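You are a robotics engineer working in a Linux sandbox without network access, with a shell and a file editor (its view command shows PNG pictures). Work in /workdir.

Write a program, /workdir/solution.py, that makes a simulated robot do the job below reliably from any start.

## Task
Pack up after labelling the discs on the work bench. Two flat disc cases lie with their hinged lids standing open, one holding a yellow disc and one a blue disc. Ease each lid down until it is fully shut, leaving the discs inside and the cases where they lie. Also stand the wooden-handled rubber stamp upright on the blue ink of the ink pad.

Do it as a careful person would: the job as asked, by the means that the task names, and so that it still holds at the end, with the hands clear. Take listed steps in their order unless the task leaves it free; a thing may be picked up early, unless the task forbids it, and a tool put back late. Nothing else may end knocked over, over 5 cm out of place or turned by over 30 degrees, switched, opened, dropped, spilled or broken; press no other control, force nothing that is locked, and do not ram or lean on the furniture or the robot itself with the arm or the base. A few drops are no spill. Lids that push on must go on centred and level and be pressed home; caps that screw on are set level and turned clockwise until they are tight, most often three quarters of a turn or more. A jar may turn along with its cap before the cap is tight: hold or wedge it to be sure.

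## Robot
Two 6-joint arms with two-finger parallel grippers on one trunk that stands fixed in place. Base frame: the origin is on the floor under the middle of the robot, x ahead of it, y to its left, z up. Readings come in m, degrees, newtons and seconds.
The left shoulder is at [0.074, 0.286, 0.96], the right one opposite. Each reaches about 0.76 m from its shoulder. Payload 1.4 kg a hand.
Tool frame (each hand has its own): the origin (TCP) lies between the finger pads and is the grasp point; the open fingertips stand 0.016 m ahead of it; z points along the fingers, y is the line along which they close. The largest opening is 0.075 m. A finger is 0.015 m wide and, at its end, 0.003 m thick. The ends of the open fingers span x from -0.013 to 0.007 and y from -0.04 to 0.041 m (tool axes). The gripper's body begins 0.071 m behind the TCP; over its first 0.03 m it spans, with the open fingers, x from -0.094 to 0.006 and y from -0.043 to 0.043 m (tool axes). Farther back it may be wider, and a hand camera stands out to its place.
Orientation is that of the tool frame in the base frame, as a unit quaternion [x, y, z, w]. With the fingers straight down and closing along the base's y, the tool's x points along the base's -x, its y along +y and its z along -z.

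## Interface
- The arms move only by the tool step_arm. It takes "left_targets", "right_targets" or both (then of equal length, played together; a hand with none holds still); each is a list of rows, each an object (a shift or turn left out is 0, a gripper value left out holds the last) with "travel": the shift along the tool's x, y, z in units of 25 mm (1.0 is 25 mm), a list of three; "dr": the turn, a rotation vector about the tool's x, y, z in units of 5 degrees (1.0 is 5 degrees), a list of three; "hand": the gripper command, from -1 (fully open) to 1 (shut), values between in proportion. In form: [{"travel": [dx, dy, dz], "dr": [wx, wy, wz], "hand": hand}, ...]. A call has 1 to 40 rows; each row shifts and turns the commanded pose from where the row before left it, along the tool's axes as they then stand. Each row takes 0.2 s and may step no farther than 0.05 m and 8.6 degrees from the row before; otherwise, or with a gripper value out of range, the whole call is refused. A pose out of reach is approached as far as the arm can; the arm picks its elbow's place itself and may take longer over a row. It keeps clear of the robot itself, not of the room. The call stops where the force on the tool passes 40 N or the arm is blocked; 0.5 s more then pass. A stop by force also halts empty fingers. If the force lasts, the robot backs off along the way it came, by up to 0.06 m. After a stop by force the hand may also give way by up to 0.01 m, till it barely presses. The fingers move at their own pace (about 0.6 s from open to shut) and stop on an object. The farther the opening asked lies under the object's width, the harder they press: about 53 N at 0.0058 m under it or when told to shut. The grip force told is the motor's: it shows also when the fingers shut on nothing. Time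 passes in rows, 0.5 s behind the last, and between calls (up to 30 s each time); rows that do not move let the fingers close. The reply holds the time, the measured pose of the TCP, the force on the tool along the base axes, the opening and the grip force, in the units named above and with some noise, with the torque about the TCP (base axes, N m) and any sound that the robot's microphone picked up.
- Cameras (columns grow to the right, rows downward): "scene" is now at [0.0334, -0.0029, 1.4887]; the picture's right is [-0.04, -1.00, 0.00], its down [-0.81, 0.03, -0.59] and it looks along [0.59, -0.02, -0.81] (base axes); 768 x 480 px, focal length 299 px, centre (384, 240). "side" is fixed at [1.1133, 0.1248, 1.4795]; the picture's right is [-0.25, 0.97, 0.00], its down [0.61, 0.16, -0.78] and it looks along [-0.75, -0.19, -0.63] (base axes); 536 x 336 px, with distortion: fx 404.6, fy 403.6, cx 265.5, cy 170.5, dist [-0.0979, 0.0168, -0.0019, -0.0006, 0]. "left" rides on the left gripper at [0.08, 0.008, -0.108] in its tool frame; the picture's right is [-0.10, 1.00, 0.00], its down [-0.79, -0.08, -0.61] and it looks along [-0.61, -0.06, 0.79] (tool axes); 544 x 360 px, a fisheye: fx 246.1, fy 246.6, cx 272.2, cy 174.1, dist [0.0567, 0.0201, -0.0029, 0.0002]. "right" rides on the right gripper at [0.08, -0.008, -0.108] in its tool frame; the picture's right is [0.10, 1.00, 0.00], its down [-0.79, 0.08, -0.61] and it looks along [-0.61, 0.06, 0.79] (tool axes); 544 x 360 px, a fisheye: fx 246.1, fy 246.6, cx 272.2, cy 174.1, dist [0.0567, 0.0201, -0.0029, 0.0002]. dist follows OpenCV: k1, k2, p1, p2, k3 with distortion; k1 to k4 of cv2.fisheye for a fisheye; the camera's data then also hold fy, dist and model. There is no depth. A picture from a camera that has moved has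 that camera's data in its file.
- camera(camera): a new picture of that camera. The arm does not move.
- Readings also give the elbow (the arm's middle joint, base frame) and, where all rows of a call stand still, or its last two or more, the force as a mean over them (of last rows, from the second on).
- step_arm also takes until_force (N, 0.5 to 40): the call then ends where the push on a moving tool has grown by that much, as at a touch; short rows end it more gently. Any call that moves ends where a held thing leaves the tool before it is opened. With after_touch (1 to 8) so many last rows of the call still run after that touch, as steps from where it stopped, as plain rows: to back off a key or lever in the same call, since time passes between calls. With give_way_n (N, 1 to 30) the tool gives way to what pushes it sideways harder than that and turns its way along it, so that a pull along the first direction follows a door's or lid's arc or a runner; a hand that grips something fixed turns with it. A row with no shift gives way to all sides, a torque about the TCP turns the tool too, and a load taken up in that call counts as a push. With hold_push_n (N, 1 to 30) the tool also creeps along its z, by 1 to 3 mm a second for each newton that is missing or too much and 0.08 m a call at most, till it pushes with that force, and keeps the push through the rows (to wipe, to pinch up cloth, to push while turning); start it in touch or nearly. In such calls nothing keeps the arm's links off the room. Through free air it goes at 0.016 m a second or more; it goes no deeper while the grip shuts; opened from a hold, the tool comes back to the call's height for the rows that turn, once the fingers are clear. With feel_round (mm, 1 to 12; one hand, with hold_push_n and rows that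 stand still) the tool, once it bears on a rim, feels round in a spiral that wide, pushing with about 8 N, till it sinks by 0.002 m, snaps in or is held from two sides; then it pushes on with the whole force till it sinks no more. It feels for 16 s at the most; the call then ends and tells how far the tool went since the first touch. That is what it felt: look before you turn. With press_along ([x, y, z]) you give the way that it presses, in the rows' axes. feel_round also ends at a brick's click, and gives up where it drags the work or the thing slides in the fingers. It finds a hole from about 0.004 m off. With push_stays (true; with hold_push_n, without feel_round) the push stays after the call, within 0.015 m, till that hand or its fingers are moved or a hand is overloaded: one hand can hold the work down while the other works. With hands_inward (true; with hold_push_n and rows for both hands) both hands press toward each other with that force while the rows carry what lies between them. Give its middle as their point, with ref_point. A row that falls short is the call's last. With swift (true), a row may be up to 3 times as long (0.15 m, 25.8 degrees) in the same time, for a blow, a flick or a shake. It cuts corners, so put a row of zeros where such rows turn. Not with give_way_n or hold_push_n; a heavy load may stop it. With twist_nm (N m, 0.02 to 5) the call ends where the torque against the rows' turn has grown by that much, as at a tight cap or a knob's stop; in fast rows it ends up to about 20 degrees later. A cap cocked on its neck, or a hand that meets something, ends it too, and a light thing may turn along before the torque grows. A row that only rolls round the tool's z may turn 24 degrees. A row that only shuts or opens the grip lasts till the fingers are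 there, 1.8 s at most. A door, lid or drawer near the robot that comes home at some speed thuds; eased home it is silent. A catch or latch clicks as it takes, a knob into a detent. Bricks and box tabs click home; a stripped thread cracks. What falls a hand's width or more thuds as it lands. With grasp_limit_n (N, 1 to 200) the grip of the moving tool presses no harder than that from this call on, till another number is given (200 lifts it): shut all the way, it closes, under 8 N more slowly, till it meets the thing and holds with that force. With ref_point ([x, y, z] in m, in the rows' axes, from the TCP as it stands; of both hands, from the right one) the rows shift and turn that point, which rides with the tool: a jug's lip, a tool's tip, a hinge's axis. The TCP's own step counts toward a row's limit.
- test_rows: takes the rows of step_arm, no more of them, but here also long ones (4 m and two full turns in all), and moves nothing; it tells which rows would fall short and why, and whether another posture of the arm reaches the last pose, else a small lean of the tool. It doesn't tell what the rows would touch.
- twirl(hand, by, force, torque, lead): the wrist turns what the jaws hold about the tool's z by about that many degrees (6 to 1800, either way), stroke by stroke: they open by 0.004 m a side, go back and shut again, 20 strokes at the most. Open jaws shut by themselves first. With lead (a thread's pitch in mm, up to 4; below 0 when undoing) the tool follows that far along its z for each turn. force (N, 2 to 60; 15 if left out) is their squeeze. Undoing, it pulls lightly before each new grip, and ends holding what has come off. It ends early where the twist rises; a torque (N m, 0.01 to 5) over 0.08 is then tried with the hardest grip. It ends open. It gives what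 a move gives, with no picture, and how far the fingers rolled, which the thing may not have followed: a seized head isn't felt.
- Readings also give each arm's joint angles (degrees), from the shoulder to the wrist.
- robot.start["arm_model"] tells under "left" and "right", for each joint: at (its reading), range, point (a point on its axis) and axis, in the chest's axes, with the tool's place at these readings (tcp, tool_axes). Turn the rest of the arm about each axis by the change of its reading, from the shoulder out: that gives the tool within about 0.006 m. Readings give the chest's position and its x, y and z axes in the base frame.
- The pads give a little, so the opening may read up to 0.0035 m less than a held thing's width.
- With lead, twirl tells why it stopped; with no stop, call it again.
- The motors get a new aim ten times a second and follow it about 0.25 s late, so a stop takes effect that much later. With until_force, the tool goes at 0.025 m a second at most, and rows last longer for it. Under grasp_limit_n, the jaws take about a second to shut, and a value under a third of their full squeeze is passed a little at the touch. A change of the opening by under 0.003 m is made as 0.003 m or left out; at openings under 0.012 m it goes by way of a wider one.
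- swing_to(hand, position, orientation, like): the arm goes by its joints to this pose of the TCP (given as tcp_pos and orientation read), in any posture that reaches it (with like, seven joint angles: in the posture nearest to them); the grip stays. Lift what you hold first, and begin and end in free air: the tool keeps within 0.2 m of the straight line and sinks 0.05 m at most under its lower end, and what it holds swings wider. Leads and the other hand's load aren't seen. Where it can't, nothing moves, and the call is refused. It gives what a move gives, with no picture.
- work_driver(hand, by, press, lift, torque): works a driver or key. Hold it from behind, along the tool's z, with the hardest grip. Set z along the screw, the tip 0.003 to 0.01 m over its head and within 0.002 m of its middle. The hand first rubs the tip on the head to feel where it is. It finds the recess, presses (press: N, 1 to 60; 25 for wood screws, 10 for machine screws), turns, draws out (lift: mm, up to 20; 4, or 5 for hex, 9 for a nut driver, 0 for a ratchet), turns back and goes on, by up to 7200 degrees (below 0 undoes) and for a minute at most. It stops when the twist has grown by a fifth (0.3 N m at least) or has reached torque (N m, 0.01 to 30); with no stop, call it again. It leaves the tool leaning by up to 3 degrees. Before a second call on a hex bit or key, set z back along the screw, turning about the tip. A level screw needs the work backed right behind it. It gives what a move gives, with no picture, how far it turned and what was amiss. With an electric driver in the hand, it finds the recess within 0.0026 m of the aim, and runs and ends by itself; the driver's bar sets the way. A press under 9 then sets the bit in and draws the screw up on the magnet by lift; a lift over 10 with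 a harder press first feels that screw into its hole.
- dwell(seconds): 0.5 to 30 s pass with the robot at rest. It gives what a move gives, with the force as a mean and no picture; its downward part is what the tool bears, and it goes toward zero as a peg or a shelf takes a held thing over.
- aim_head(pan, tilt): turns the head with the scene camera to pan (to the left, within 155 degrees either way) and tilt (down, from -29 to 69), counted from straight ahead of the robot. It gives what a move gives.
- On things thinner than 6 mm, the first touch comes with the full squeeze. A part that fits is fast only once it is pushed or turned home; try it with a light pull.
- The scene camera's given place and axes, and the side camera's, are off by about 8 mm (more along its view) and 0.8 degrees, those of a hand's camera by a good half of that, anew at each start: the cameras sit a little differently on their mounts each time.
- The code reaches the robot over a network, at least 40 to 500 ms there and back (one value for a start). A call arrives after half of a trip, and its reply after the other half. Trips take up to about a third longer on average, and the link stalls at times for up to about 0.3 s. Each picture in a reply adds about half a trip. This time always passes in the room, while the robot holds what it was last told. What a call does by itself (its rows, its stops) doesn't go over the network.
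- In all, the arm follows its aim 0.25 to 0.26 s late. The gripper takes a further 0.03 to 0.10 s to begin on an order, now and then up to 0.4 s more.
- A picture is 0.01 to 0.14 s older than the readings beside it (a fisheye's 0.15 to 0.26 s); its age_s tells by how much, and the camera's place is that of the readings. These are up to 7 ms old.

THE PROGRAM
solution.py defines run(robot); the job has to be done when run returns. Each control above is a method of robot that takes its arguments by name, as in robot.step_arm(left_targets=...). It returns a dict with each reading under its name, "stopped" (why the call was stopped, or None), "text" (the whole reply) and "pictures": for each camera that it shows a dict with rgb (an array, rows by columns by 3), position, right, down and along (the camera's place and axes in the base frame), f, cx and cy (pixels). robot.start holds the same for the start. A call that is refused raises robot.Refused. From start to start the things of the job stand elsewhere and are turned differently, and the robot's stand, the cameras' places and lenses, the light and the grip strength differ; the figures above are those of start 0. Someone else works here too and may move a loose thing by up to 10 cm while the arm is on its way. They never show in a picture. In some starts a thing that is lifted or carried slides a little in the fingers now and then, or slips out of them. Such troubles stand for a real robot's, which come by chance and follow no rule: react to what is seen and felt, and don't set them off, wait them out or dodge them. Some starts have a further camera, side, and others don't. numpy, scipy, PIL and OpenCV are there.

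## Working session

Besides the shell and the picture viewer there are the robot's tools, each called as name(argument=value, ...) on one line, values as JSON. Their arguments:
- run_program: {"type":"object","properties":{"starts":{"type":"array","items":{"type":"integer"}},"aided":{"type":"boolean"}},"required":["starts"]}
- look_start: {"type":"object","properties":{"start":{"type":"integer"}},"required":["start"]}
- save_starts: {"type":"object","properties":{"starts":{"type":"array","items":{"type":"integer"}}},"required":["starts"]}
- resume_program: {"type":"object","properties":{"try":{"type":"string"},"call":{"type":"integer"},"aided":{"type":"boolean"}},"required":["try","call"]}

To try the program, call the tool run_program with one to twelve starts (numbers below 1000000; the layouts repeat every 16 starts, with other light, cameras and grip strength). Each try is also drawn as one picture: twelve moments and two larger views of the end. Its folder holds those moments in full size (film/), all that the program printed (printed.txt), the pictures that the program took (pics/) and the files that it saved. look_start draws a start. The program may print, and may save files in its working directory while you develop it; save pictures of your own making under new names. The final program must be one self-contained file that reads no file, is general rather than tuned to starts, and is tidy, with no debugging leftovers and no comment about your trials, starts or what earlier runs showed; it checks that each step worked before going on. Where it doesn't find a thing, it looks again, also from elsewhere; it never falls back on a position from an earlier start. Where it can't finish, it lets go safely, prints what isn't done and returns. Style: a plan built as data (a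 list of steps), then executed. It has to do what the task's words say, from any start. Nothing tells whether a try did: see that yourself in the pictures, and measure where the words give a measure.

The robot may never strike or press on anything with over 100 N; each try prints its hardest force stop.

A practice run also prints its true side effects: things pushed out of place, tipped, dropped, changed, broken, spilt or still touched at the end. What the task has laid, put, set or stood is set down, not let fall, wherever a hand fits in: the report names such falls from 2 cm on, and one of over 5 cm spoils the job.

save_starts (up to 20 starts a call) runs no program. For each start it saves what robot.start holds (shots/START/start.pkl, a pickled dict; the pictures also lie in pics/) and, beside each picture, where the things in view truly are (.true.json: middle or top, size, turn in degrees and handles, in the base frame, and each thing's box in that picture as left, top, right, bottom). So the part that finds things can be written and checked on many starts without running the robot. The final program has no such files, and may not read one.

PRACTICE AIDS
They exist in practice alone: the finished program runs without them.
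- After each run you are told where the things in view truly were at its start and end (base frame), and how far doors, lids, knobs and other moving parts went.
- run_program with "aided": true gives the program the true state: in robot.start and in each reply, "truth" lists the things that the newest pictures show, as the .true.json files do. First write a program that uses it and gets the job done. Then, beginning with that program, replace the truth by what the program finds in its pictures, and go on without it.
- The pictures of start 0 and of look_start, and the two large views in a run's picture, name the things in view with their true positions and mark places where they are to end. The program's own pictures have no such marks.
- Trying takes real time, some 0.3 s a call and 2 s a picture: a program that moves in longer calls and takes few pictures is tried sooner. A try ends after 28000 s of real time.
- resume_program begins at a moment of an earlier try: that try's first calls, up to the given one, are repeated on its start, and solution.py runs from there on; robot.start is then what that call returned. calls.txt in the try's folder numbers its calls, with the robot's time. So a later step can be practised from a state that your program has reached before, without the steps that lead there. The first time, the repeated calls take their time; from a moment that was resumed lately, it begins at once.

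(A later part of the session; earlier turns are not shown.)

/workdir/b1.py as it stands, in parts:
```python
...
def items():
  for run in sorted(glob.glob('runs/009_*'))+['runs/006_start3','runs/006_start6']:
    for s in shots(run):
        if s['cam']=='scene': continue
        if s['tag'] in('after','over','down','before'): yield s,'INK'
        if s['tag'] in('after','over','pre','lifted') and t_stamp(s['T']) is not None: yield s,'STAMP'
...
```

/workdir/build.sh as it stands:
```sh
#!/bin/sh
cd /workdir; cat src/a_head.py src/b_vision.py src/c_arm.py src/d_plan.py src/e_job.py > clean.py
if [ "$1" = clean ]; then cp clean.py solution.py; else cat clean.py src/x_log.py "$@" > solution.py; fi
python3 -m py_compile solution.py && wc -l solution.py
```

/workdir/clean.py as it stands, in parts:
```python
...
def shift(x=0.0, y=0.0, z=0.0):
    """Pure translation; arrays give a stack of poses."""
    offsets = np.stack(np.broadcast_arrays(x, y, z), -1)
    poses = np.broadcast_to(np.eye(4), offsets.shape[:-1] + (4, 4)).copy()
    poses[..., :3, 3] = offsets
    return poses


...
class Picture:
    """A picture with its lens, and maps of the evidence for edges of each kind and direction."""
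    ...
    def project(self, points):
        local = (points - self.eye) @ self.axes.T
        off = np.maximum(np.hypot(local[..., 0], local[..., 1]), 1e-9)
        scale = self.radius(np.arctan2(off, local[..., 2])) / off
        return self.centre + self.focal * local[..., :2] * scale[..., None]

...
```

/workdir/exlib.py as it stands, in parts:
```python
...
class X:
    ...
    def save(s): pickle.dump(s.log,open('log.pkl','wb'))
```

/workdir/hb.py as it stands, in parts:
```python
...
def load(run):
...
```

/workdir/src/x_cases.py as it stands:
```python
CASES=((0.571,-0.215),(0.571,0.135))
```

```bash
cd /workdir; cat src/e_job.py src/x_log.py src/x_resume.py; cat rp.sh
```

```text
# ---------------------------------------------------------------- what the robot knows of the bench

HEAD_VIEWS = ((0, 55), (18, 48), (-18, 62))
COLOURS = ("yellow", "blue")


class Job:
    """The robot at the bench, with what it has seen and done there so far."""

    def __init__(self, robot):
        self.link = Link(robot)
        self.arms = [Arm(self.link, side) for side in ("left", "right")]
        self.head_view = None
        self.cases, self.latched, self.failed_grasps = {}, set(), []

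    def head_picture(self, view=HEAD_VIEWS[0]):
        if view != self.head_view:
            self.link.call("aim_head", pan=view[0], tilt=view[1])
            self.head_view = view
        return self.link.picture("scene")

    def views(self):
        """Pictures of the bench from one place after another."""
        for view in HEAD_VIEWS:
            yield self.head_picture(view)
        if "side" in self.link.cameras:
            yield self.link.picture("side")
        for arm in self.arms:
            arm.travel(arm.lookout)
            picture = arm.picture()
            arm.park()
            yield picture

    def find(self, what, finder, first=None):
        """Look, in the given picture first, until the finder tells where the thing is."""
        for picture in itertools.chain([first] if first else [], self.views()):
            pose = finder(picture)
            if pose is not None:
                return pose
        raise Setback(f"{what} is not to be seen")

    def obstacles(self, ink=None, stamp=None, but=None):
        things = [(case, CASE_BOX if colour in self.latched else OPEN_CASE_BOX)
                  for colour, case in self.cases.items() if colour != but]
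        things += [(ink, PAD_BOX), (ink, PAD_LID_BOX), (stamp, STAMP_BOX)]
        return [(pose, box) for pose, box in things if pose is not None]

    def check_cameras(self):
        """Let each hand's camera see the open fingers against the bench."""
        for arm in self.arms:
            arm.picture()

    def clear_hands(self):
        """Set down whatever is held, draw back from the bench and park."""
        for arm in self.arms:
            if arm.holding:
                arm.touch_down(0.01, 0.06)
            if 0.004 < arm.gap < KNOB_WIDTH + 0.005:
                arm.grip(NARROW_OPENING)
            if arm.pose[2, 3] < BENCH_Z + 0.14:
                arm.follow([backed_off(arm.pose, STAND_OFF)], step=0.012)
            arm.park()


# ---------------------------------------------------------------- shutting a case

def shut_lid(job, colour):
    """Lead the lid down along its arc with the shut fingertips, until its catch takes."""
    picture = job.head_picture()
    for disc in COLOURS:
        case = find_open_case(picture, disc)
        if case is not None:
            job.cases[disc] = case
            job.latched.discard(disc)
    if colour not in job.cases:
        job.cases[colour] = job.find(f"the {colour} disc", partial(find_open_case, colour=colour))
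    case = job.cases[colour]
    arm, attitude = plan_push(job.arms, case, job.obstacles(find_ink(picture), find_stamp(picture), but=colour))
    path = push_path(case, attitude)

    arm.travel(shift(z=0.09) @ path[0], opening=0.0)
    for pose in (arm.aim, path[0]):
        arm.move([pose, pose], step=0.02)
        seen = find_open_case(job.head_picture(), colour)
        if seen is not None and apart(seen, case) > 0.015:
            raise Setback("the case has been moved")

    job.link.sounds.clear()
    arm.move(path[1:], step=0.007)
    for _ in range(4):
        if not job.link.heard("click"):
            job.link.call("dwell", seconds=1.0)
    if job.link.heard("click") or arm.touch_down(0.008, 0.04, firmness=6):
        job.latched.add(colour)


def lid_is_shut(job, colour):
    return colour in job.latched and find_open_case(job.head_picture(), colour) is None


# ---------------------------------------------------------------- moving the stamp

GRIP_FORCE, HOVER, CLOSE_SCORE = 30.0, 0.02, 0.46


def sight_stamp(arm, expected, reach, turns=(0,)):
    """Where the hand's camera sees the resting stamp.

    A slight lean of a standing stamp is the soft arm's, not its own, and levels the hand.
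    A lying stamp fades into its own shadow and shows no clear lean.
    """
    tilt, least = (8.0, CLOSE_SCORE) if upright(expected) else (2.0, 0.38)
    match = search_near(arm.picture(), CLOSE_STAMP, expected, reach, turns, tilt=tilt)
    if match.score < least or np.linalg.norm(knob_of(match.pose) - knob_of(expected)) > 0.05:
        raise Setback("the stamp is not where it was")
    lean = twist_to(expected, match.pose) * (1, 1, 0)
    if not upright(expected):
        return spun(knob_of(match.pose), -lean) @ match.pose
    if np.linalg.norm(arm.droop - lean) > 14:
        return match.pose
    arm.droop = arm.droop - lean
    return spun(place(arm.pose), -lean) @ match.pose


def take_stamp(arm, stamp, grasp, opening):
    """Close in on the stamp look by look, pinch it and tell where it then is."""
    for distance in (STAND_OFF, 0.03, 0.0, 0.0, 0.0, 0.0):
        arm.reach([backed_off(stamp @ grasp, distance)], opening=opening)
        if arm.hindered:
            raise Setback("the hand has met something on its way to the stamp")
        stamp = sight_stamp(arm, stamp, 0.015)
        miss = np.linalg.norm(place(stamp @ grasp) - place(arm.pose))
        if miss < 0.0035:
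            break
    if miss > 0.007:
        raise Setback("the fingers do not settle round the stamp")
    arm.grip(0.0, grasp_limit_n=GRIP_FORCE)
    if not arm.holding:
        raise Setback("the fingers missed the stamp")
    return stamp


class Load:
    """The stamp in a hand: its pose in the tool's frame, and how far it truly sags under the readings."""

    def __init__(self, arm, stamp, sag):
        self.arm, self.in_tool, self.sag = arm, np.linalg.inv(arm.pose) @ stamp, sag

    @property
    def pose(self):
        return self.arm.pose @ self.in_tool

    @property
    def grasp(self):
        return np.linalg.inv(self.in_tool)

    def look(self):
        """A picture from the hand, in which the stamp is measured anew: it may have slid."""
        picture = self.arm.picture()
        if not self.arm.holding:
            raise Setback("the stamp slipped out of the fingers")
        turns, tilt = ((-24, -12, 0, 12, 24), 8.0) if upright(self.pose) else ((0,), 2.0)
        match = search_near(picture, CLOSE_STAMP, self.pose, 0.012, turns, self.arm.pose[:3, 1], tilt)
        if match.score > CLOSE_SCORE:
            self.in_tool = np.linalg.inv(self.arm.pose) @ match.pose
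        return picture

    def lift(self):
        self.arm.reach([shift(z=self.sag) @ carried(self.pose) @ self.grasp], tolerance=0.005, step=0.008)
        self.look()

    def carry_to(self, target, short=0.0):
        """Carry the stamp over the target, or stop short of it, back along the fingers."""
        end = shift(*-short * (target @ self.grasp)[:3, 2]) @ target
        path = shift(z=self.sag) @ carry_path(self.pose, end, 0.008, 3.0)
        self.arm.reach(path @ self.grasp, tolerance=0.008 if short else 0.005)

    def nudge_to(self, target, obstacles):
        """Correct the stamp's place over the target, and as much of its attitude as the room allows."""
        stamp, arm = self.pose, self.arm
        way = (place(target) + (0, 0, HOVER) - place(stamp)) * (1, 1, 0.5)
        for share in (1.0, 0.6, 0.3, 0.0):
            twist = spun(place(stamp), share * twist_to(stamp, target))
            landing = shift(*place(target) - place(stamp)) @ twist @ arm.pose
            if np.isfinite(strain(arm, landing[None, None], KNOB_WIDTH, obstacles)[0]):
                break
        arm.move([shift(*way) @ twist @ arm.aim] * 2, step=0.008, swing=3.0)

    def set_down(self, target):
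        height = lowest(self.pose) - lowest(target)
        if not self.arm.touch_down(max(height - 0.008, 0.003), height + 0.03):
            raise Setback("the stamp found nothing to rest on")
        self.arm.grip(FULL_OPENING)


def sight_ink(picture, expected, stamp, reach):
    """Where the hand's camera sees the ink past the held stamp, or None."""
    handle = np.concatenate([circle(8) * radius + (0, 0, z) for z, radius in zip(HANDLE_Z, HANDLE_R)])
    for part in (STAMP_HULL[STAMP_HULL[:, 2] < KNOB_Z], handle):
        picture.blank(INK.cue, carry(stamp, part))
    match = search_near(picture, INK, expected, reach, (-6, 0, 6))
    return match.pose if match.score > 0.42 else None


def retarget(load, ink, obstacles):
    """The easiest pose on the ink for the grasp in hand, else one on a bare spot of the bench."""
    spots = [(pose, 100.0) for pose in bench_poses(load.pose, STANDING, obstacles, 6)]
    cost, target = min(((extra + delivery_strain(load.arm, load.pose, pose, load.grasp[None], obstacles)[0], pose)
                        for pose, extra in ink_targets(ink) + spots), key=lambda option: option[0])
    if not np.isfinite(cost):
        raise Setback("the stamp cannot be taken anywhere with this grasp")
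    return target


def deliver(job, load, target, ink, to_hand, patience=3):
    """Carry the stamp to the target, follow the ink if it is moved, centre the stamp and set it down.

    The target and the ink are as the head sees them, the aim is the target as the hand sees it.
    The ink is first sighted from a little way off, since little of it shows under the stamp.
    """
    on_ink = turn("z", heading(target) - heading(ink)) if apart(target, ink) < 0.035 else None
    aim, doubt, tolerance = to_hand @ target, 0.035, 0.012
    nudge = partial(load.nudge_to, obstacles=job.obstacles(ink))
    for move in [partial(load.carry_to, short=0.05), load.carry_to] + [nudge] * 4:
        move(aim)
        picture = load.look()
        if on_ink is not None:
            seen = find_ink(job.head_picture()) if patience else None
            if seen is not None and (apart(seen, ink) > 0.015 or abs(wrap(heading(seen) - heading(ink), 180)) > 8):
                return deliver(job, load, retarget(load, seen, job.obstacles(seen)), seen, to_hand, patience - 1)
            close = sight_ink(picture, aim @ np.linalg.inv(on_ink), load.pose, doubt)
            if close is not None:
                aim, doubt, tolerance = close @ on_ink, 0.01, 0.005
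                load.sag = max(-0.004, aim[2, 3] - target[2, 3])
        if apart(load.pose, aim) < tolerance and np.linalg.norm(twist_to(load.pose, aim)) < 7:
            break
    return load.set_down(aim)


def stand_stamp(job):
    """Take the stamp and stand it on the ink, or set it down on the way there."""
    picture = job.head_picture()
    ink = job.find("the ink", find_ink, picture)
    obstacles = job.obstacles(ink)
    plan = partial(plan_stamp_move, arms=job.arms, ink=ink, obstacles=obstacles, failed=list(job.failed_grasps))
    found = job.find("the stamp", partial(find_stamp, things=obstacles), picture)
    middle = place(found @ shift(*STAMP_MIDDLE))
    arm, grasp, _, _ = plan(job.arms, found)
    job.failed_grasps.append(found @ grasp)  # until the stamp is in the hand
    arm.travel(backed_off(found @ grasp, STAND_OFF), opening=FULL_OPENING)
    arm.reach([arm.aim], tolerance=0.005)

    stamp = sight_stamp(arm, found, 0.035, (-24, -16, -8, 0, 8, 16, 24))
    found = resting(stamp, np.r_[middle[:2], lowest(found)])
    _, grasp, target, _ = plan([arm], found)
    job.failed_grasps[-1] = found @ grasp
    if np.linalg.norm(twist_to(arm.aim, stamp @ grasp)) > 25:
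        arm.travel(backed_off(stamp @ grasp, STAND_OFF))
        stamp = sight_stamp(arm, stamp, 0.035)
    opening = max((FULL_OPENING, 0.06, NARROW_OPENING),
                  key=lambda width: min(0.012, round(clearance(found @ grasp, hand(width), obstacles), 3)))
    stamp = take_stamp(arm, stamp, grasp, opening)
    job.failed_grasps.pop()

    x, y, z = np.clip(place(stamp @ shift(*STAMP_MIDDLE)) - middle, (-0.022, -0.022, -0.003), 0.022)
    load = Load(arm, stamp, sag=1.5 * z)  # it grows as the arm reaches out
    load.lift()
    deliver(job, load, target, ink, shift(x, y, load.sag))


def stamp_is_on_ink(job):
    for view in HEAD_VIEWS:
        picture = job.head_picture(view)
        ink = find_ink(picture)
        if ink is not None:
            stamp = find_stamp_on_ink(picture, ink)
            return (stamp is not None and abs(stamp[0, 3]) < 0.018 and abs(stamp[1, 3]) < 0.014
                    and abs(wrap(heading(stamp), 180)) < 30)
    return False


# ---------------------------------------------------------------- the plan

Step = namedtuple("Step", "goal act check attempts")

PLAN = [
    Step("shut the case of the yellow disc",
         partial(shut_lid, colour="yellow"), partial(lid_is_shut, colour="yellow"), 3),
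    Step("shut the case of the blue disc",
         partial(shut_lid, colour="blue"), partial(lid_is_shut, colour="blue"), 3),
    Step("stand the stamp on the ink", stand_stamp, stamp_is_on_ink, 12),
]


def attempt(action, job):
    """What the action gives, or None after telling what set it back."""
    try:
        return action(job)
    except Setback as setback:
        print(f"Setback: {setback}")
        return None


def run(robot):
    job = Job(robot)
    attempt(Job.check_cameras, job)
    attempt(Job.clear_hands, job)
    for step in PLAN:
        for _ in range(step.attempts):
            attempt(step.act, job)
            attempt(Job.clear_hands, job)
            if attempt(step.check, job):
                break
    undone = [step.goal for step in PLAN if not attempt(step.check, job)]
    print("Not done: " + "; ".join(undone) if undone else "Both cases are shut and the stamp stands on the ink.")

# ==== development wrapper (not part of the solution)
import pickle as _pickle, time as _time
np.set_printoptions(precision=1,suppress=True,linewidth=200)
_OUT=open('rep.txt','w'); _REC=None
class _Rec:
    def __init__(s, robot):
        s._r=robot; s.start=robot.start; s.Refused=robot.Refused; s.log=[('start',{},robot.start)]; s.T={}; s.t=0; s.rd=dict(robot.start); s._see(robot.start)
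    def _see(s,r):
        s.t=r.get('time_s',s.t); s.rd.update(r)
        for t in r.get('truth',[]) or []:
            s.T[t['name']+('/top' if 'top' in t else '')]=t
    def __getattr__(s,n):
        f=getattr(s._r,n)
        def g(**k):
            r=f(**k); s.log.append((n,k,r)); s._see(r)
            if r.get('stopped') or r.get('heard'): _say('  !!',n,r.get('stopped'),r.get('heard'))
            return r
        return g
def lean(pose): return math.degrees(math.acos(np.clip(pose[2, 2], -1.0, 1.0)))
def _say(*a): print('%5.0f #%d'%(_REC.t,len(_REC.log)-1),*a,file=_OUT,flush=True)
def _P(p):
    if p is None: return 'None'
    if isinstance(p,Picture): return ''
    if isinstance(p,Match): return '%.2f %s'%(p.score,_P(p.pose))
    if isinstance(p,Transfer): return '%s cost %.1f %stilt %.0f -> %s'%(p.arm.side,p.cost,'BLOCK ' if p.grasp[2,3]<0.03 else '',math.degrees(math.atan2(-p.grasp[2,0],-p.grasp[2,2])),_P(p.target))
    if isinstance(p,np.ndarray) and p.shape==(4,4): return '(%.0f %.0f %.0f h%.0f l%.0f)'%(*1000*place(p),heading(p),lean(p))
    return str(p)
def _wrap(name,extra=None,owner=None):
    f=getattr(owner,name) if owner else globals()[name]
    def g(*a,**k):
        t=_time.process_time()
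        try: r=f(*a,**k)
        except Setback as e: _say(name,'SETBACK',e); raise
        _say(name,_P(r),extra(r,*a,**k) if extra else '','[%.1fs]'%(_time.process_time()-t))
        return r
    if owner: setattr(owner,name,g)
    else: globals()[name]=g
def _near(r,pic,model,exp,*a,**k):
    _REC.log.append(('note',dict(tag='fit',model=model.cue,pose=r.pose,score=r.score,expected=exp,eye=pic.eye,axes=pic.axes),{}))
    t=_REC.T.get('rubber stamp')
    return '%s d %s'%(model.cue,1000*(place(r.pose@shift(*model.middle))-place(exp@shift(*model.middle))))+(' TRUE %s tilt %s'%(t['handles'][0],t['tilt']) if t and model.cue=='plain' else '')
_wrap('find_ink'); _wrap('find_stamp'); _wrap('find_stamp_on_ink'); _wrap('plan_stamp_move'); _wrap('search_near',_near); _wrap('retarget')
_sm=stamp_matches
def stamp_matches(p):
    r=_sm(p); _say('  stamp_matches',_P(r[0]) if r else None,'next %.2f'%max([m.score for m in r if apart(m.pose,r[0].pose)>0.06],default=0)); return r
_wrap('take_stamp',lambda r,arm,*a:'droop %s gap %.4f kit %s'%(arm.droop,arm.gap,1000*knob_of(np.linalg.inv(arm.pose)@r)))
_wrap('look',lambda r,l:'gap %.4f kit %s pose %s'%(l.arm.gap,1000*knob_of(l.in_tool),_P(l.pose)),Load)
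_wrap('touch_down',lambda r,a,*x,**k:'%s lag %s'%(np.array(x)*1000,1000*(place(a.pose)-place(a.aim))),Arm)
_run=run
def run(robot):
    global _REC
    _REC=_Rec(robot)
    try: _run(_REC)
    finally: _pickle.dump(_REC.log,open('log.pkl','wb'))
PLAN=PLAN[2:]
_init=Job.__init__
def _i(self,robot):
    _init(self,robot)
    self.cases={'yellow':shift(*CASES[0],BENCH_Z),'blue':shift(*CASES[1],BENCH_Z)}; self.latched={'yellow','blue'}
Job.__init__=_i
#!/bin/sh
grep -v "stamp_matches\|find_ink" runs/$1/rep.txt | sed 's/<<run_path.*> gap/gap/; s/ \[[0-9.]*s\]$//; s/search_near //' | cut -c1-150
```

```bash
cd /workdir; ls runs | tail -12; ./rp.sh 021_start54; ./rp.sh 021_start59; cat runs/021_start59/calls.txt | cut -c1-110 | head -100
```

```text
020_start52
020_start53
020_start54
020_start57
021_start36
021_start51
021_start52
021_start54
021_start55
021_start56
021_start58
021_start59
    8 #6 find_stamp (399 -118 760 h153 l0) 
   27 #12   !! step_arm None click
   34 #16 find_stamp (399 -118 760 h153 l0) 
   54 #22   !! step_arm None click
   61 #26 find_stamp (399 -118 760 h152 l0) 
   61 #26 plan_stamp_move right cost 4.4 tilt 63 -> (726 -64 774 h-160 l0) 
   71 #30 0.61 (393 -104 763 h148 l5) plain d [-8.7  9.7  2.5]
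   71 #30 plan_stamp_move right cost 4.4 tilt 63 -> (726 -64 774 h-160 l0) 
   73 #34 0.62 (387 -112 762 h148 l1) plain d [-1.4  1.  -0.7]
   79 #40 0.58 (391 -112 763 h148 l2) plain d [2.2 0.1 1.7]
   82 #44 0.65 (391 -112 763 h148 l1) plain d [ 2.8 -2.7  0.3]
   83 #47 0.65 (391 -113 763 h148 l0) plain d [0.  0.  0.2]
   86 #48 take_stamp (391 -114 763 h148 l0) droop [-4.6  3.9  0. ] gap 0.0290 kit [-6.9  2.7 -5.2]
   90 #52 0.58 (395 -107 784 h144 l9) plain d [ -3.8  -2.6 -16.8]
   90 #52 look  gap 0.0294 kit [ 9.  -1.4  0.8] pose (395 -107 784 h144 l9)
  100 #56 0.59 (670 -72 797 h-163 l5) plain d [-2.1 -0.2  0.8]
  100 #56 look  gap 0.0290 kit [ 9.1 -0.9 -1.4] pose (670 -72 797 h-163 l5)
  100 #58 0.54 (739 -65 777 h-162 l1) ink d [20.5 -5.8 -1.4]
  104 #61 0.59 (740 -63 803 h-162 l1) plain d [ 0.8  0.9 -0.3]
  104 #61 look  gap 0.0290 kit [ 8.8 -0.3 -0.3] pose (740 -63 803 h-162 l1)
  104 #63 0.45 (730 -64 790 h-163 l1) ink d [-9.1  0.8 13.1]
  106 #66 0.59 (725 -69 791 h-161 l3) plain d [-1.4 -1.7  1. ]
  106 #66 look  gap 0.0290 kit [ 9.1 -1.5 -2.5] pose (725 -69 791 h-161 l3)
  106 #68 0.54 (727 -63 787 h-162 l2) ink d [-3.4  0.6 -3.1]
  109 #71 0.61 (736 -63 817 h-163 l0) plain d [ 1.7  1.4 -0.9]
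  109 #71 look  gap 0.0290 kit [ 8.8 -0.7 -0.3] pose (736 -63 817 h-163 l0)
  109 #73 0.41 (723 -62 786 h-162 l2) ink d [-3.3  0.8 -1.1]
  112 #76 0.58 (719 -66 790 h-162 l4) plain d [-1.3 -0.2  0.6]
  112 #76 look  gap 0.0290 kit [ 8.9 -0.5 -1.7] pose (719 -66 790 h-162 l4)
  112 #78 0.56 (727 -61 787 h-162 l3) ink d [-0.2  2.  -0. ]
  114 #81 0.59 (729 -60 821 h-163 l1) plain d [ 1.2  0.5 -0.2]
  114 #81 look  gap 0.0290 kit [ 8.4 -0.5 -0.4] pose (729 -60 821 h-163 l1)
  114 #83 0.39 (722 -63 785 h-163 l3) ink d [-4.7 -1.7 -1.9]
  130 #98 touch_down True [27.2 65.2] lag [ 1.9 -0.9 15.8]
  141 #102 find_stamp_on_ink (-3 0 -0 h179 l0) 
  141 #105 find_stamp_on_ink (-4 0 0 h177 l0) 
    9 #6 find_stamp (277 11 760 h81 l0) 
   30 #12   !! step_arm None click
   37 #16 find_stamp (277 11 760 h81 l0) 
   63 #22   !! step_arm None click
   70 #26 find_stamp (277 11 760 h81 l0) 
   70 #26 plan_stamp_move right cost 0.1 tilt 54 -> (646 -61 774 h-49 l0) 
   83 #30 0.63 (289 7 757 h84 l4) plain d [ 7.8 -6.1 -2.8]
   83 #30 plan_stamp_move right cost 0.3 tilt 57 -> (646 -61 774 h-49 l0) 
   88 #35 0.63 (281 -1 757 h84 l1) plain d [ 1.  -3.2 -0.4]
   94 #41 0.60 (283 3 759 h83 l1) plain d [0.7 3.3 2.6]
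  100 #47 0.59 (283 5 761 h82 l1) plain d [-1.3  3.4  2. ]
  105 #53 0.60 (282 7 761 h82 l0) plain d [-0.2  1.   0.7]
  110 #59 0.57 (281 6 761 h81 l2) plain d [ 0.9 -2.  -0.9]
  116 #65 0.57 (284 4 761 h81 l0) plain d [ 1.3 -0.8  0.3]
  120 #66 take_stamp (284 4 761 h81 l0) droop [-4.1  3.2  0. ] gap 0.0295 kit [-2.1 -0.6 -2.7]
  122 #69 0.54 (282 4 793 h81 l1) plain d [-0.1  0.6 -0.4]
  122 #69 look  gap 0.0295 kit [-2.1 -0.8 -2. ] pose (282 4 793 h81 l1)
  134 #74 0.55 (611 -66 801 h-47 l10) plain d [-0.1  1.3  0.9]
  134 #74 look  gap 0.0295 kit [-2.6  0.4 -2.9] pose (611 -66 801 h-47 l10)
  134 #76 0.46 (649 -80 786 h133 l6) ink d [ -3.9 -12.4  10.6]
  138 #79 0.53 (648 -81 809 h-48 l6) plain d [ 0.1 -0.1 -0.1]
  138 #79 look  gap 0.0295 kit [-2.6  0.3 -2.7] pose (648 -81 809 h-48 l6)
  138 #81 0.54 (655 -86 784 h133 l6) ink d [ 5.3 -5.9 -1.8]
  142 #84 0.54 (654 -84 805 h-47 l6) plain d [ 0.1 -0.  -0.1]
  142 #84 look  gap 0.0295 kit [-2.6  0.3 -2.6] pose (654 -84 805 h-47 l6)
  142 #86 0.54 (656 -86 783 h133 l6) ink d [ 1.1 -0.1 -0.9]
  156 #97 touch_down True [13.8 51.8] lag [ 3.4  1.3 12.2]
  166 #101 find_stamp_on_ink (-2 -0 0 h3 l0) 
  166 #104 find_stamp_on_ink (-3 0 -0 h-176 l0) 
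1 0.1 s camera
2 0.6 s camera
3 5.3 s step_arm
4 7.5 s step_arm
5 8.8 s aim_head
6 9.0 s camera
7 18.2 s step_arm
8 19.3 s step_arm
9 19.6 s camera
10 22.2 s step_arm
11 22.4 s camera
12 30.2 s step_arm
13 32.8 s step_arm
14 36.7 s step_arm
15 37.1 s camera
16 37.8 s camera
17 51.1 s step_arm
18 52.2 s step_arm
19 52.5 s camera
20 55.2 s step_arm
21 55.4 s camera
22 63.2 s step_arm
23 65.8 s step_arm
24 69.7 s step_arm
25 70.0 s camera
26 70.6 s camera
27 82.2 s step_arm
28 83.3 s step_arm
29 83.5 s camera
30 85.6 s step_arm
31 86.7 s step_arm
32 87.9 s step_arm
33 88.1 s camera
34 90.5 s step_arm
35 91.6 s step_arm
36 92.8 s step_arm
37 93.9 s step_arm
38 94.1 s camera
39 96.3 s step_arm
40 97.5 s step_arm
41 98.6 s step_arm
42 99.7 s step_arm
43 99.9 s camera
44 101.5 s step_arm
45 102.7 s step_arm
46 103.8 s step_arm
47 104.9 s step_arm
48 105.2 s camera
49 106.8 s step_arm
50 107.9 s step_arm
51 109.0 s step_arm
52 110.2 s step_arm
53 110.4 s camera
54 112.0 s step_arm
55 113.2 s step_arm
56 114.3 s step_arm
57 115.5 s step_arm
58 115.7 s camera
59 119.7 s step_arm
60 121.6 s step_arm
61 121.8 s camera
62 131.0 s step_arm
63 132.9 s step_arm
64 134.0 s step_arm
65 134.3 s camera
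66 134.9 s camera
67 138.5 s step_arm
68 138.7 s camera
69 139.3 s camera
70 141.5 s step_arm
71 141.7 s camera
72 142.3 s camera
73 144.4 s step_arm
74 145.6 s step_arm
75 146.7 s step_arm
76 147.8 s step_arm
77 148.9 s step_arm
78 150.1 s step_arm
79 151.2 s step_arm
80 152.4 s step_arm
81 153.5 s step_arm
82 154.7 s step_arm
83 155.8 s step_arm
84 157.5 s step_arm
85 159.8 s step_arm
86 166.0 s step_arm
87 166.2 s camera
88 167.7 s camera
89 168.3 s camera
90 168.9 s camera
```

```bash
cd /workdir; ls runs/009_start4; sed -n 45,60p runs/009_start4/calls.txt; grep -i -m5 "case" runs/009_start4/*.txt | head; python3 - <<'E'
import json,glob
for f in glob.glob('shots/4/pics/*scene*.true.json'):
    for t in json.load(open(f)) if isinstance(json.load(open(f)),list) else json.load(open(f)).get('things',[]): print(t)
E
```

```text
calls.txt
film
film.png
log.pkl
pics
printed.txt
rep.txt
solution.py
45 85.3 s step_arm
46 86.4 s step_arm
47 87.6 s step_arm
48 88.7 s step_arm
49 89.9 s step_arm
50 90.2 s camera
51 90.5 s camera
52 97.8 s step_arm
53 98.1 s camera
{'name': 'mix disc case lid', 'centre': [0.5, -0.297, 0.833], 'handles': [[0.5, -0.308, 0.894]], 'moves': 'turns', 'axis': [1.0, 0.0, 0.0], 'pivot': [0.5, -0.286, 0.77], 'now': 100.0, 'shut_open': [0.0, 170.0], 'box': [463, 211, 503, 290]}
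{'name': 'backup disc case lid', 'centre': [0.5, 0.053, 0.833], 'handles': [[0.5, 0.042, 0.894]], 'moves': 'turns', 'axis': [1.0, 0.0, 0.0], 'pivot': [0.5, 0.064, 0.77], 'now': 100.0, 'shut_open': [0.0, 170.0], 'box': [319, 230, 325, 312]}
{'name': 'rubber stamp', 'centre': [0.345, 0.082, 0.799], 'size': [0.062, 0.032, 0.078], 'yaw': 171.0, 'tilt': 0, 'foot_top_z': [0.76, 0.838], 'handles': [[0.345, 0.082, 0.821]], 'box': [302, 335, 324, 371]}
{'name': 'ink pad', 'top': [0.69, -0.042, 0.774], 'size': [0.096, 0.058], 'yaw': 82.0}
{'name': 'backup disc', 'centre': [0.5, 0.13, 0.765], 'size': [0.12, 0.12, 0.001], 'yaw': -180.0, 'tilt': 0, 'foot_top_z': [0.764, 0.765], 'box': [264, 270, 318, 317]}
{'name': 'backup disc case', 'centre': [0.5, 0.122, 0.764], 'size': [0.125, 0.142, 0.008], 'yaw': -180.0, 'tilt': 0, 'foot_top_z': [0.76, 0.768], 'box': [261, 266, 329, 322]}
{'name': 'mix disc case', 'centre': [0.5, -0.228, 0.764], 'size': [0.125, 0.142, 0.008], 'yaw': -180.0, 'tilt': 0, 'foot_top_z': [0.76, 0.768], 'box': [411, 248, 484, 301]}
{'name': 'mix disc', 'centre': [0.5, -0.22, 0.765], 'size': [0.12, 0.12, 0.001], 'yaw': -180.0, 'tilt': 0, 'foot_top_z': [0.764, 0.765], 'box': [417, 252, 469, 295]}
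{'name': 'track sheet', 'centre': [0.58, 0.39, 0.76], 'size': [0.148, 0.105, 0.0], 'yaw': -86.0, 'tilt': 0, 'foot_top_z': [0.76, 0.76], 'box': [140, 258, 199, 304]}
```

```bash
cd /workdir; cat runs/009_start4/printed.txt; tail -5 runs/009_start4/rep.txt; echo "CASES=((0.5,-0.22),(0.5,0.13))" > src/x_cases.py && ./build.sh src/x_cases.py src/x_resume.py
```

```text
mix -0.0 ['click']
backup -0.0 ['click']
LOST
lifted 77.1 knob_in_tool [ 29.3 -44.6  89.7] tilt 89 foot 0.759 gap 0.0 lag [-1.7 -2.9 -8.2] F [-0.8, 0.1, -2.7] [] el 102.8
before0 82.0 knob_in_tool [107.4 277.6 -27.1] tilt 89 foot 0.759 gap 0.0 lag [-1.7  2.7  7.6] F [0.2, -1.0, 0.7] [] el 84.7
before 83.0 knob_in_tool [107.4 278.  -27.8] tilt 89 foot 0.759 gap 0.0 lag [-1.4  2.3  7.4] F [-3.9, -1.4, 0.4] [] el 84.7
over0 85.3 knob_in_tool [ 193.   285.4 -167.7] tilt 89 foot 0.759 gap 0.0 lag [-0.6  3.6  9.9] F [-12.6, -5.9, 2.1] [] el 57.1
over 89.9 knob_in_tool [ 182.8  287.9 -172.9] tilt 89 foot 0.759 gap 0.0 lag [-0.9  2.9  5.7] F [-7.7, -2.4, 0.7] [] el 58.0
1356 solution.py
```

resume_program(try="009_start4", call=52)

```text
start 4: the program ran to its end; ended at 716 s after 176 calls; force stops 0; side effects: stamp tipped; picture: runs/022_start4/film.png
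truly, at the start (base frame, m): mix disc case lid middle [0.5, -0.297, 0.833], turned to 100.0 degrees (shut 0.0, open 170.0); backup disc case lid middle [0.5, 0.053, 0.833], turned to 100.0 degrees (shut 0.0, open 170.0); rubber stamp middle [0.345, 0.082, 0.799], turned 171.0 degrees; ink pad top [0.69, -0.042, 0.774], turned 82.0 degrees; backup disc middle [0.5, 0.13, 0.765], turned -180.0 degrees; backup disc case middle [0.5, 0.122, 0.764], turned -180.0 degrees; mix disc case middle [0.5, -0.228, 0.764], turned -180.0 degrees; mix disc middle [0.5, -0.22, 0.765], turned -180.0 degrees; track sheet middle [0.58, 0.39, 0.76], turned -86.0 degrees
truly, at the end (base frame, m): mix disc case lid middle [0.5, -0.222, 0.77], turned to -0.0 degrees (shut 0.0, open 170.0); backup disc case lid middle [0.5, 0.129, 0.77], turned to -0.0 degrees (shut 0.0, open 170.0); rubber stamp middle [0.408, -0.052, 0.776], turned -150.0 degrees; ink pad top [0.69, -0.042, 0.774], turned 82.0 degrees; mix disc case middle [0.5, -0.228, 0.764], turned -180.0 degrees; mix disc middle [0.5, -0.22, 0.765], turned -180.0 degrees
truly, parts that move: mix disc case lid turns from 0 (shut) to 170 (open) degrees: 100 at the start, -0 to 100 on the way, -0 at the end; backup disc case lid turns from 0 (shut) to 170 (open) degrees: 100 at the start, -0 to 100 on the way, -0 at the end; desk fan vanes turns from 0 (shut) to 180 (open) degrees: -0 at the start, -0 to -0 on the way, -0 at the end; desk fan speed dial turns from 0 (shut) to 120 (open) degrees: 0 at the start, 0 to 0 on the way, 0 at the end; kitchen scale tare button slides from 0 (shut) to 2 (open) mm: -0 at the start, -0 to -0 on the way, -0 at the end; spray bottle trigger turns from 0 (shut) to 20 (open) degrees: -0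 at the start, -0 to -0 on the way, -0 at the end
Setback: the left arm was stopped: stopped in row 31 (left hand): the held thing left the tool; the commanded pose is now the measured one
Setback: no hand can take the stamp to the ink
Setback: the left arm fell short
Setback: the left arm fell short
Setback: the left arm fell short
Setback: the left arm fell short
Setback: the left arm fell short
Setback: the left arm fell short
Setback: no hand can take the stamp to the ink
Setback: the left arm fell short
Setback: the left arm fell short
Setback: the left arm fell short
Setback: the left arm fell short
Setback: the left arm fell short
Setback: the left arm fell short
Setback: the left arm fell short
Setback: the left arm fell short
Setback: the left arm fell short
Setback: the left arm fell short
Not done: stand the stamp on the ink
```

```bash
cd /workdir; ./rp.sh 022_start4 | head -90
```

```text
  100 #4 find_stamp (353 93 775 h158 l90) 
  100 #4 plan_stamp_move left cost 13.6 tilt 69 -> (699 -47 774 h76 l0) 
  121 #8 0.68 (342 93 781 h156 l94) plain d [-9.  -1.   1.4]
  121 #8 plan_stamp_move left cost 13.6 tilt 69 -> (699 -47 774 h76 l0) 
  132 #12 0.66 (342 93 781 h156 l93) plain d [-0.2  0.4  1.6]
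  136 #16 0.64 (341 93 778 h156 l91) plain d [-1.1 -0.3 -0.5]
  138 #19 0.64 (340 93 777 h156 l90) plain d [-0.8  0.3 -0.4]
  142 #20 take_stamp (340 93 777 h156 l90) droop [0. 0. 0.] gap 0.0301 kit [-3.5 -0.   3.7]
  145 #24 0.56 (340 93 814 h156 l90) plain d [-0.2 -0.3 -0.7]
  145 #24 look  gap 0.0301 kit [-3.5  0.   4.5] pose (340 93 814 h156 l90)
  153 #25   !! step_arm stopped in row 31 (left hand): the held thing left the tool; the commanded pose is now the measured one None
  161 #28 find_stamp_on_ink None 
  161 #29 find_stamp (570 -11 781 h36 l90) 
  161 #29 plan_stamp_move right cost 28.7 BLOCK tilt -180 -> (392 -20 775 h30 l90) 
  186 #33 0.66 (557 3 802 h43 l89) plain d [-7.1 19.3 21.7]
  186 #33 plan_stamp_move right cost 28.8 BLOCK tilt -180 -> (392 -20 775 h30 l90) 
  201 #39 0.69 (561 3 804 h43 l90) plain d [ 4.1 -0.4  1.8]
  205 #43 0.65 (557 4 799 h43 l89) plain d [-3.4  1.2 -4.9]
  211 #49 0.49 (554 2 796 h48 l88) plain d [ 0.3  2.2 -0.9]
  216 #55 0.52 (556 -1 796 h49 l87) plain d [ 2.3 -3.2  0.4]
  218 #58 0.51 (552 -5 797 h52 l88) plain d [-2.  -1.2  0.4]
  223 #64 0.50 (551 -6 798 h53 l89) plain d [0.  0.  0.1]
  228 #65 take_stamp (551 -6 800 h53 l90) droop [0. 0. 0.] gap 0.0157 kit [ -5.4 -52.8  28.6]
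  231 #69 0.57 (556 -0 833 h50 l88) plain d [ 4.   4.8 -2. ]
  231 #69 look  gap 0.0157 kit [ -8.5 -52.9  34.3] pose (556 -0 833 h50 l88)
  241 #74 0.54 (350 -29 835 h29 l89) plain d [-0.2 -0.3  0.4]
  241 #74 look  gap 0.0157 kit [ -8.6 -53.1  33.8] pose (350 -29 835 h29 l89)
  244 #77 0.56 (381 -7 836 h28 l90) plain d [ 1.6 -0.3 -0.9]
  244 #77 look  gap 0.0157 kit [ -8.8 -54.2  35.3] pose (381 -7 836 h28 l90)
  264 #94 touch_down True [24.6 62.6] lag [2.2 4.8 9.1]
  274 #98 find_stamp_on_ink None 
  274 #99 find_stamp None 
  274 #100 find_stamp None 
  292 #102 find_stamp (671 -112 794 h173 l107) 
  292 #102 plan_stamp_move SETBACK no hand can take the stamp to the ink
  324 #104 find_stamp_on_ink None 
  324 #105 find_stamp None 
  324 #106 find_stamp None 
  342 #108 find_stamp None 
  350 #110 find_stamp None 
  368 #114 find_stamp_on_ink None 
  368 #115 find_stamp None 
  368 #116 find_stamp None 
  386 #118 find_stamp None 
  394 #120 find_stamp None 
  411 #124 find_stamp_on_ink None 
  411 #125 find_stamp None 
  411 #126 find_stamp None 
  428 #128 find_stamp None 
  437 #130 find_stamp None 
  454 #134 find_stamp_on_ink None 
  454 #135 find_stamp None 
  454 #136 find_stamp None 
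  470 #138 find_stamp (672 -112 794 h173 l107) 
  470 #138 plan_stamp_move SETBACK no hand can take the stamp to the ink
  500 #140 find_stamp_on_ink None 
  500 #141 find_stamp None 
  500 #142 find_stamp None 
  517 #144 find_stamp None 
  525 #146 find_stamp None 
  542 #150 find_stamp_on_ink None 
  542 #151 find_stamp None 
  542 #152 find_stamp None 
  560 #154 find_stamp None 
  568 #156 find_stamp None 
  585 #160 find_stamp_on_ink None 
  585 #161 find_stamp None 
  585 #162 find_stamp None 
  602 #164 find_stamp None 
  610 #166 find_stamp None 
  628 #170 find_stamp_on_ink None 
  628 #171 find_stamp None 
  628 #172 find_stamp None 
  645 #174 find_stamp None 
  654 #176 find_stamp None 
  671 #180 find_stamp_on_ink None 
  671 #181 find_stamp None 
  671 #182 find_stamp None 
  689 #184 find_stamp None 
  697 #186 find_stamp None 
  715 #190 find_stamp_on_ink None 
  715 #191 find_stamp_on_ink None 
```

View /workdir/runs/022_start4/film.png

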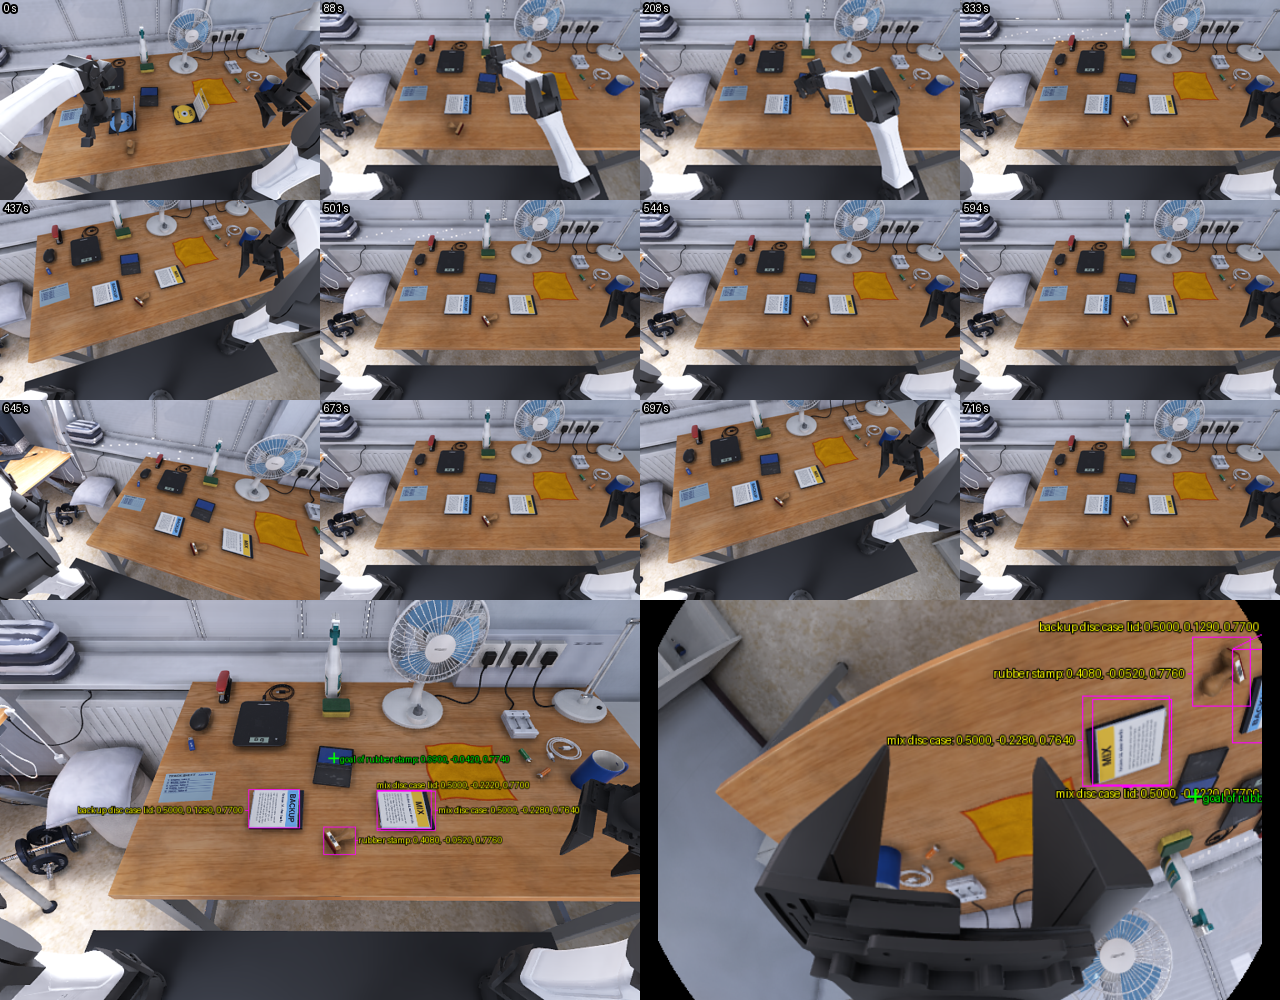

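```bash
cd /workdir; grep -n "stamp_matches" runs/022_start4/rep.txt | head -24; python3 - <<'E'
import pickle,numpy as np
from PIL import Image
L=pickle.load(open('runs/022_start4/log.pkl','rb'))
for i in range(98,116):
    n,k,r=L[i]
    print(i,n,{a:(len(b) if isinstance(b,list) else b) for a,b in k.items() if a not in('pose','expected','eye','axes')}, r.get('left_tcp_pos'), r.get('left_joint angles'), r.get('stopped'))
ims=[]
for i in (99,100,102):
    p=L[i][2]['pictures']['scene']
    import clean
    P=clean.Picture(p); u,v=P.project(np.array([0.408,-0.052,0.776])).astype(int)
    ims.append(Image.fromarray(np.asarray(p['rgb'])[v-35:v+35,u-35:u+35]).resize((420,420),Image.BICUBIC))
W=Image.new('RGB',(1260,420))
for j,m in enumerate(ims): W.paste(m,(420*j,0))
W.save('pics/a.png')
print(L[109][2]['text'][:1500] if 'text' in L[109][2] else '')
E
```

```text
2:  100 #4   stamp_matches 1.62 (353 93 775 h158 l90) next 0.79
17:  161 #29   stamp_matches 1.00 (575 -11 775 h36 l90) next 0.98
39:  274 #99   stamp_matches 0.96 (672 -114 794 h174 l107) next 0.83
41:  274 #100   stamp_matches 0.88 (672 -114 794 h174 l107) next 0.85
43:  292 #102   stamp_matches 1.01 (671 -112 794 h173 l107) next 0.88
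49:  324 #105   stamp_matches 0.86 (687 -117 794 h-177 l107) next 0.83
51:  324 #106   stamp_matches 0.88 (651 -111 794 h172 l107) next 0.82
53:  342 #108   stamp_matches 0.97 (672 -112 794 h173 l107) next 0.86
55:  350 #110   stamp_matches 0.82 (399 -71 760 h168 l0) next 0.72
60:  368 #115   stamp_matches 0.98 (668 -113 794 h172 l107) next 0.84
62:  368 #116   stamp_matches 0.86 (651 -111 794 h172 l107) next 0.83
64:  386 #118   stamp_matches 0.89 (399 -75 794 h-151 l107) next 0.89
66:  394 #120   stamp_matches 0.86 (399 -72 760 h169 l0) next 0.77
71:  411 #125   stamp_matches 0.96 (670 -114 794 h173 l107) next 0.88
73:  411 #126   stamp_matches 0.90 (651 -110 794 h171 l107) next 0.87
75:  428 #128   stamp_matches 0.90 (695 25 794 h170 l107) next 0.80
77:  437 #130   stamp_matches 0.81 (770 105 794 h116 l107) next 0.80
82:  454 #135   stamp_matches 0.91 (651 -111 794 h172 l107) next 0.86
84:  454 #136   stamp_matches 0.90 (652 -111 794 h172 l107) next 0.87
86:  470 #138   stamp_matches 1.01 (672 -112 794 h173 l107) next 0.85
92:  500 #141   stamp_matches 0.88 (652 -111 794 h172 l107) next 0.85
94:  500 #142   stamp_matches 0.87 (651 -111 794 h171 l107) next 0.87
96:  517 #144   stamp_matches 0.87 (695 25 794 h170 l107) next 0.87
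98:  525 #146   stamp_matches 0.87 (399 -71 760 h167 l0) next 0.71
98 camera {'camera': 'scene'} None None None
99 camera {'camera': 'scene'} None None None
100 camera {'camera': 'scene'} None None None
101 aim_head {'pan': 18, 'tilt': 48} [0.2402, 0.4495, 1.0208] [-39.1, -9.2, 0.0, 102.8, 74.4, 87.3, -13.6] None
102 camera {'camera': 'scene'} None None None
103 aim_head {'pan': 0, 'tilt': 55} [0.2401, 0.4494, 1.0208] [-39.1, -9.2, 0.0, 102.8, 74.4, 87.3, -13.6] None
104 camera {'camera': 'scene'} None None None
105 camera {'camera': 'scene'} None None None
106 camera {'camera': 'scene'} None None None
107 aim_head {'pan': 18, 'tilt': 48} [0.24, 0.4493, 1.0209] [-39.1, -9.2, 0.0, 102.8, 74.5, 87.3, -13.6] None
108 camera {'camera': 'scene'} None None None
109 aim_head {'pan': -18, 'tilt': 62} [0.24, 0.4493, 1.0209] [-39.1, -9.3, 0.0, 102.8, 74.5, 87.3, -13.6] None
110 camera {'camera': 'scene'} None None None
111 step_arm {'left_targets': 19} [0.2818, 0.1484, 1.0569] [32.3, 4.9, 0.0, 81.0, 87.5, 91.2, 17.3] None
112 step_arm {'left_targets': 19} [0.1646, 0.496, 1.0092] [-61.8, -11.4, 0.0, 107.1, 74.9, 81.2, -36.0] None
113 aim_head {'pan': 0, 'tilt': 55} [0.1644, 0.4962, 1.0092] [-61.9, -11.3, 0.0, 107.1, 74.9, 81.2, -36.1] None
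114 camera {'camera': 'scene'} None None None
115 camera {'camera': 'scene'} None None None
time_s: 350.3
left_tcp_pos: [0.24, 0.4493, 1.0209]
left_orientation: [-0.217, 0.97, 0.025, 0.104]
left_force: [0.6, -0.2, -0.7]
left_torque: [0.03, -0.01, -0.01]
left_finger_gap: 0.0
left_finger_force: 0.0
left_joint angles: [-39.1, -9.3, 0.0, 102.8, 74.5, 87.3, -13.6]
left_elbow: [0.0429, 0.2858, 1.2209]
right_tcp_pos: [0.2368, -0.4505, 1.0207]
right_orientation: [0.217, 0.97, -0.027, 0.103]
right_force: [-0.7, 1.0, 0.5]
right_torque: [-0.03, -0.02, -0.06]
right_finger_gap: 0.0749
right_finger_force: 0.0
right_joint angles: [-39.5, -9.6, 0.0, 103.2, 74.5, 87.4, -14.1]
right_elbow: [0.0421, -0.285, 1.2198]
chest position: [0.0002, 0.0002, 0.9601]
chest axes: [[1.0, 0.0, 0.0], [0.0, 1.0, 0.0], [0.0, 0.0, 1.0]]
head pan, tilt: [-18.1, 62.0]
```

View /workdir/pics/a.png

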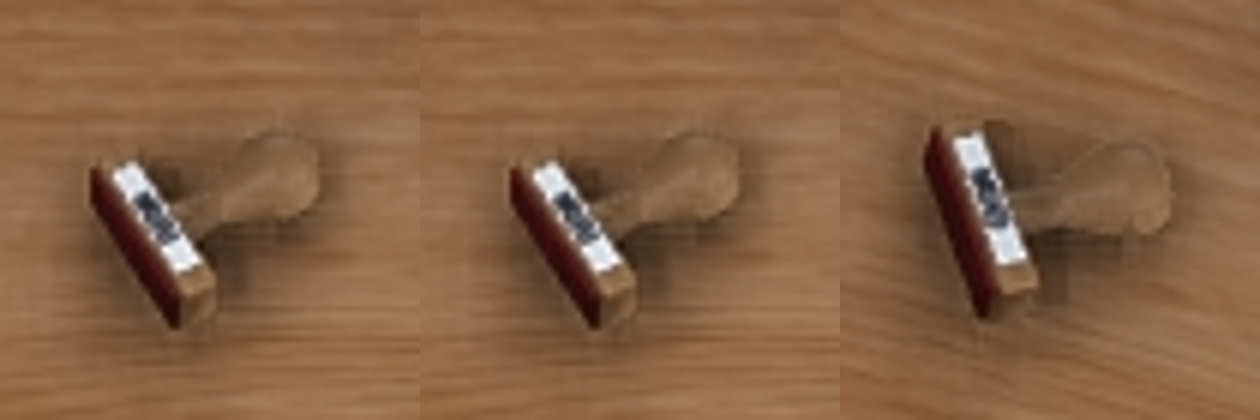

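```bash
cd /workdir; python3 - <<'E'
import pickle,numpy as np, clean as C
np.set_printoptions(precision=3,suppress=True,linewidth=200)
L=pickle.load(open('runs/022_start4/log.pkl','rb'))
print(L[111][2]['text'][:400]); print(L[112][2]['text'][:400])
from scipy.spatial.transform import Rotation as R
r=L[109][2]
p=C.shift(*r['left_tcp_pos']); p[:3,:3]=R.from_quat(r['left_orientation']).as_matrix()
for row in L[111][1]['left_targets']:
    d=C.shift(*np.array(row['travel'])*0.025); d[:3,:3]=R.from_rotvec(np.array(row['dr'])*5,degrees=True).as_matrix()
    p=p@d; print(p[:3,3], p[:3,2])
E
```

```text
time_s: 361.7
left_tcp_pos: [0.2818, 0.1484, 1.0569]
left_orientation: [0.13, 0.99, -0.014, 0.057]
left_force: [-3.7, 3.5, -5.2]
left_torque: [-0.03, -0.03, -0.08]
left_finger_gap: 0.0
left_finger_force: 0.2
left_joint angles: [32.3, 4.9, 0.0, 81.0, 87.5, 91.2, 17.3]
left_elbow: [0.0959, 0.2771, 1.2228]
left hand out of reach, approached as far as the arm can: row 17 (row 17: joint 4 at its end (1
time_s: 366.2
left_tcp_pos: [0.1646, 0.496, 1.0092]
left_orientation: [-0.216, 0.97, 0.012, 0.111]
left_force: [0.2, 1.9, 2.2]
left_torque: [-0.05, -0.03, -0.06]
left_finger_gap: 0.0
left_finger_force: 0.1
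left_joint angles: [-61.8, -11.4, 0.0, 107.1, 74.9, 81.2, -36.0]
left_elbow: [0.045, 0.272, 1.219]
right_tcp_pos: [0.2368, -0.4505, 1.0208]
right_orientation: [0.217, 0.97, -0.027, 0.103]
right_
[0.24  0.449 1.021] [ 0.191  0.094 -0.977]
[0.253 0.434 1.024] [ 0.19   0.079 -0.979]
[0.266 0.418 1.027] [ 0.188  0.064 -0.98 ]
[0.276 0.4   1.029] [ 0.185  0.051 -0.981]
[0.286 0.382 1.032] [ 0.181  0.039 -0.983]
[0.293 0.362 1.035] [ 0.176  0.027 -0.984]
[0.299 0.342 1.038] [ 0.171  0.017 -0.985]
[0.304 0.322 1.04 ] [ 0.165  0.007 -0.986]
[0.306 0.3   1.043] [ 0.158 -0.001 -0.987]
[0.307 0.279 1.045] [ 0.152 -0.009 -0.988]
[0.306 0.258 1.048] [ 0.145 -0.015 -0.989]
[0.304 0.236 1.05 ] [ 0.138 -0.021 -0.99 ]
[0.299 0.215 1.052] [ 0.132 -0.025 -0.991]
[0.293 0.194 1.055] [ 0.125 -0.029 -0.992]
[0.284 0.174 1.057] [ 0.119 -0.031 -0.992]
[0.275 0.154 1.059] [ 0.114 -0.034 -0.993]
[0.303 0.136 1.059] [ 0.105 -0.028 -0.994]
[0.332 0.118 1.059] [ 0.096 -0.023 -0.995]
[0.361 0.1   1.059] [ 0.087 -0.017 -0.996]
```

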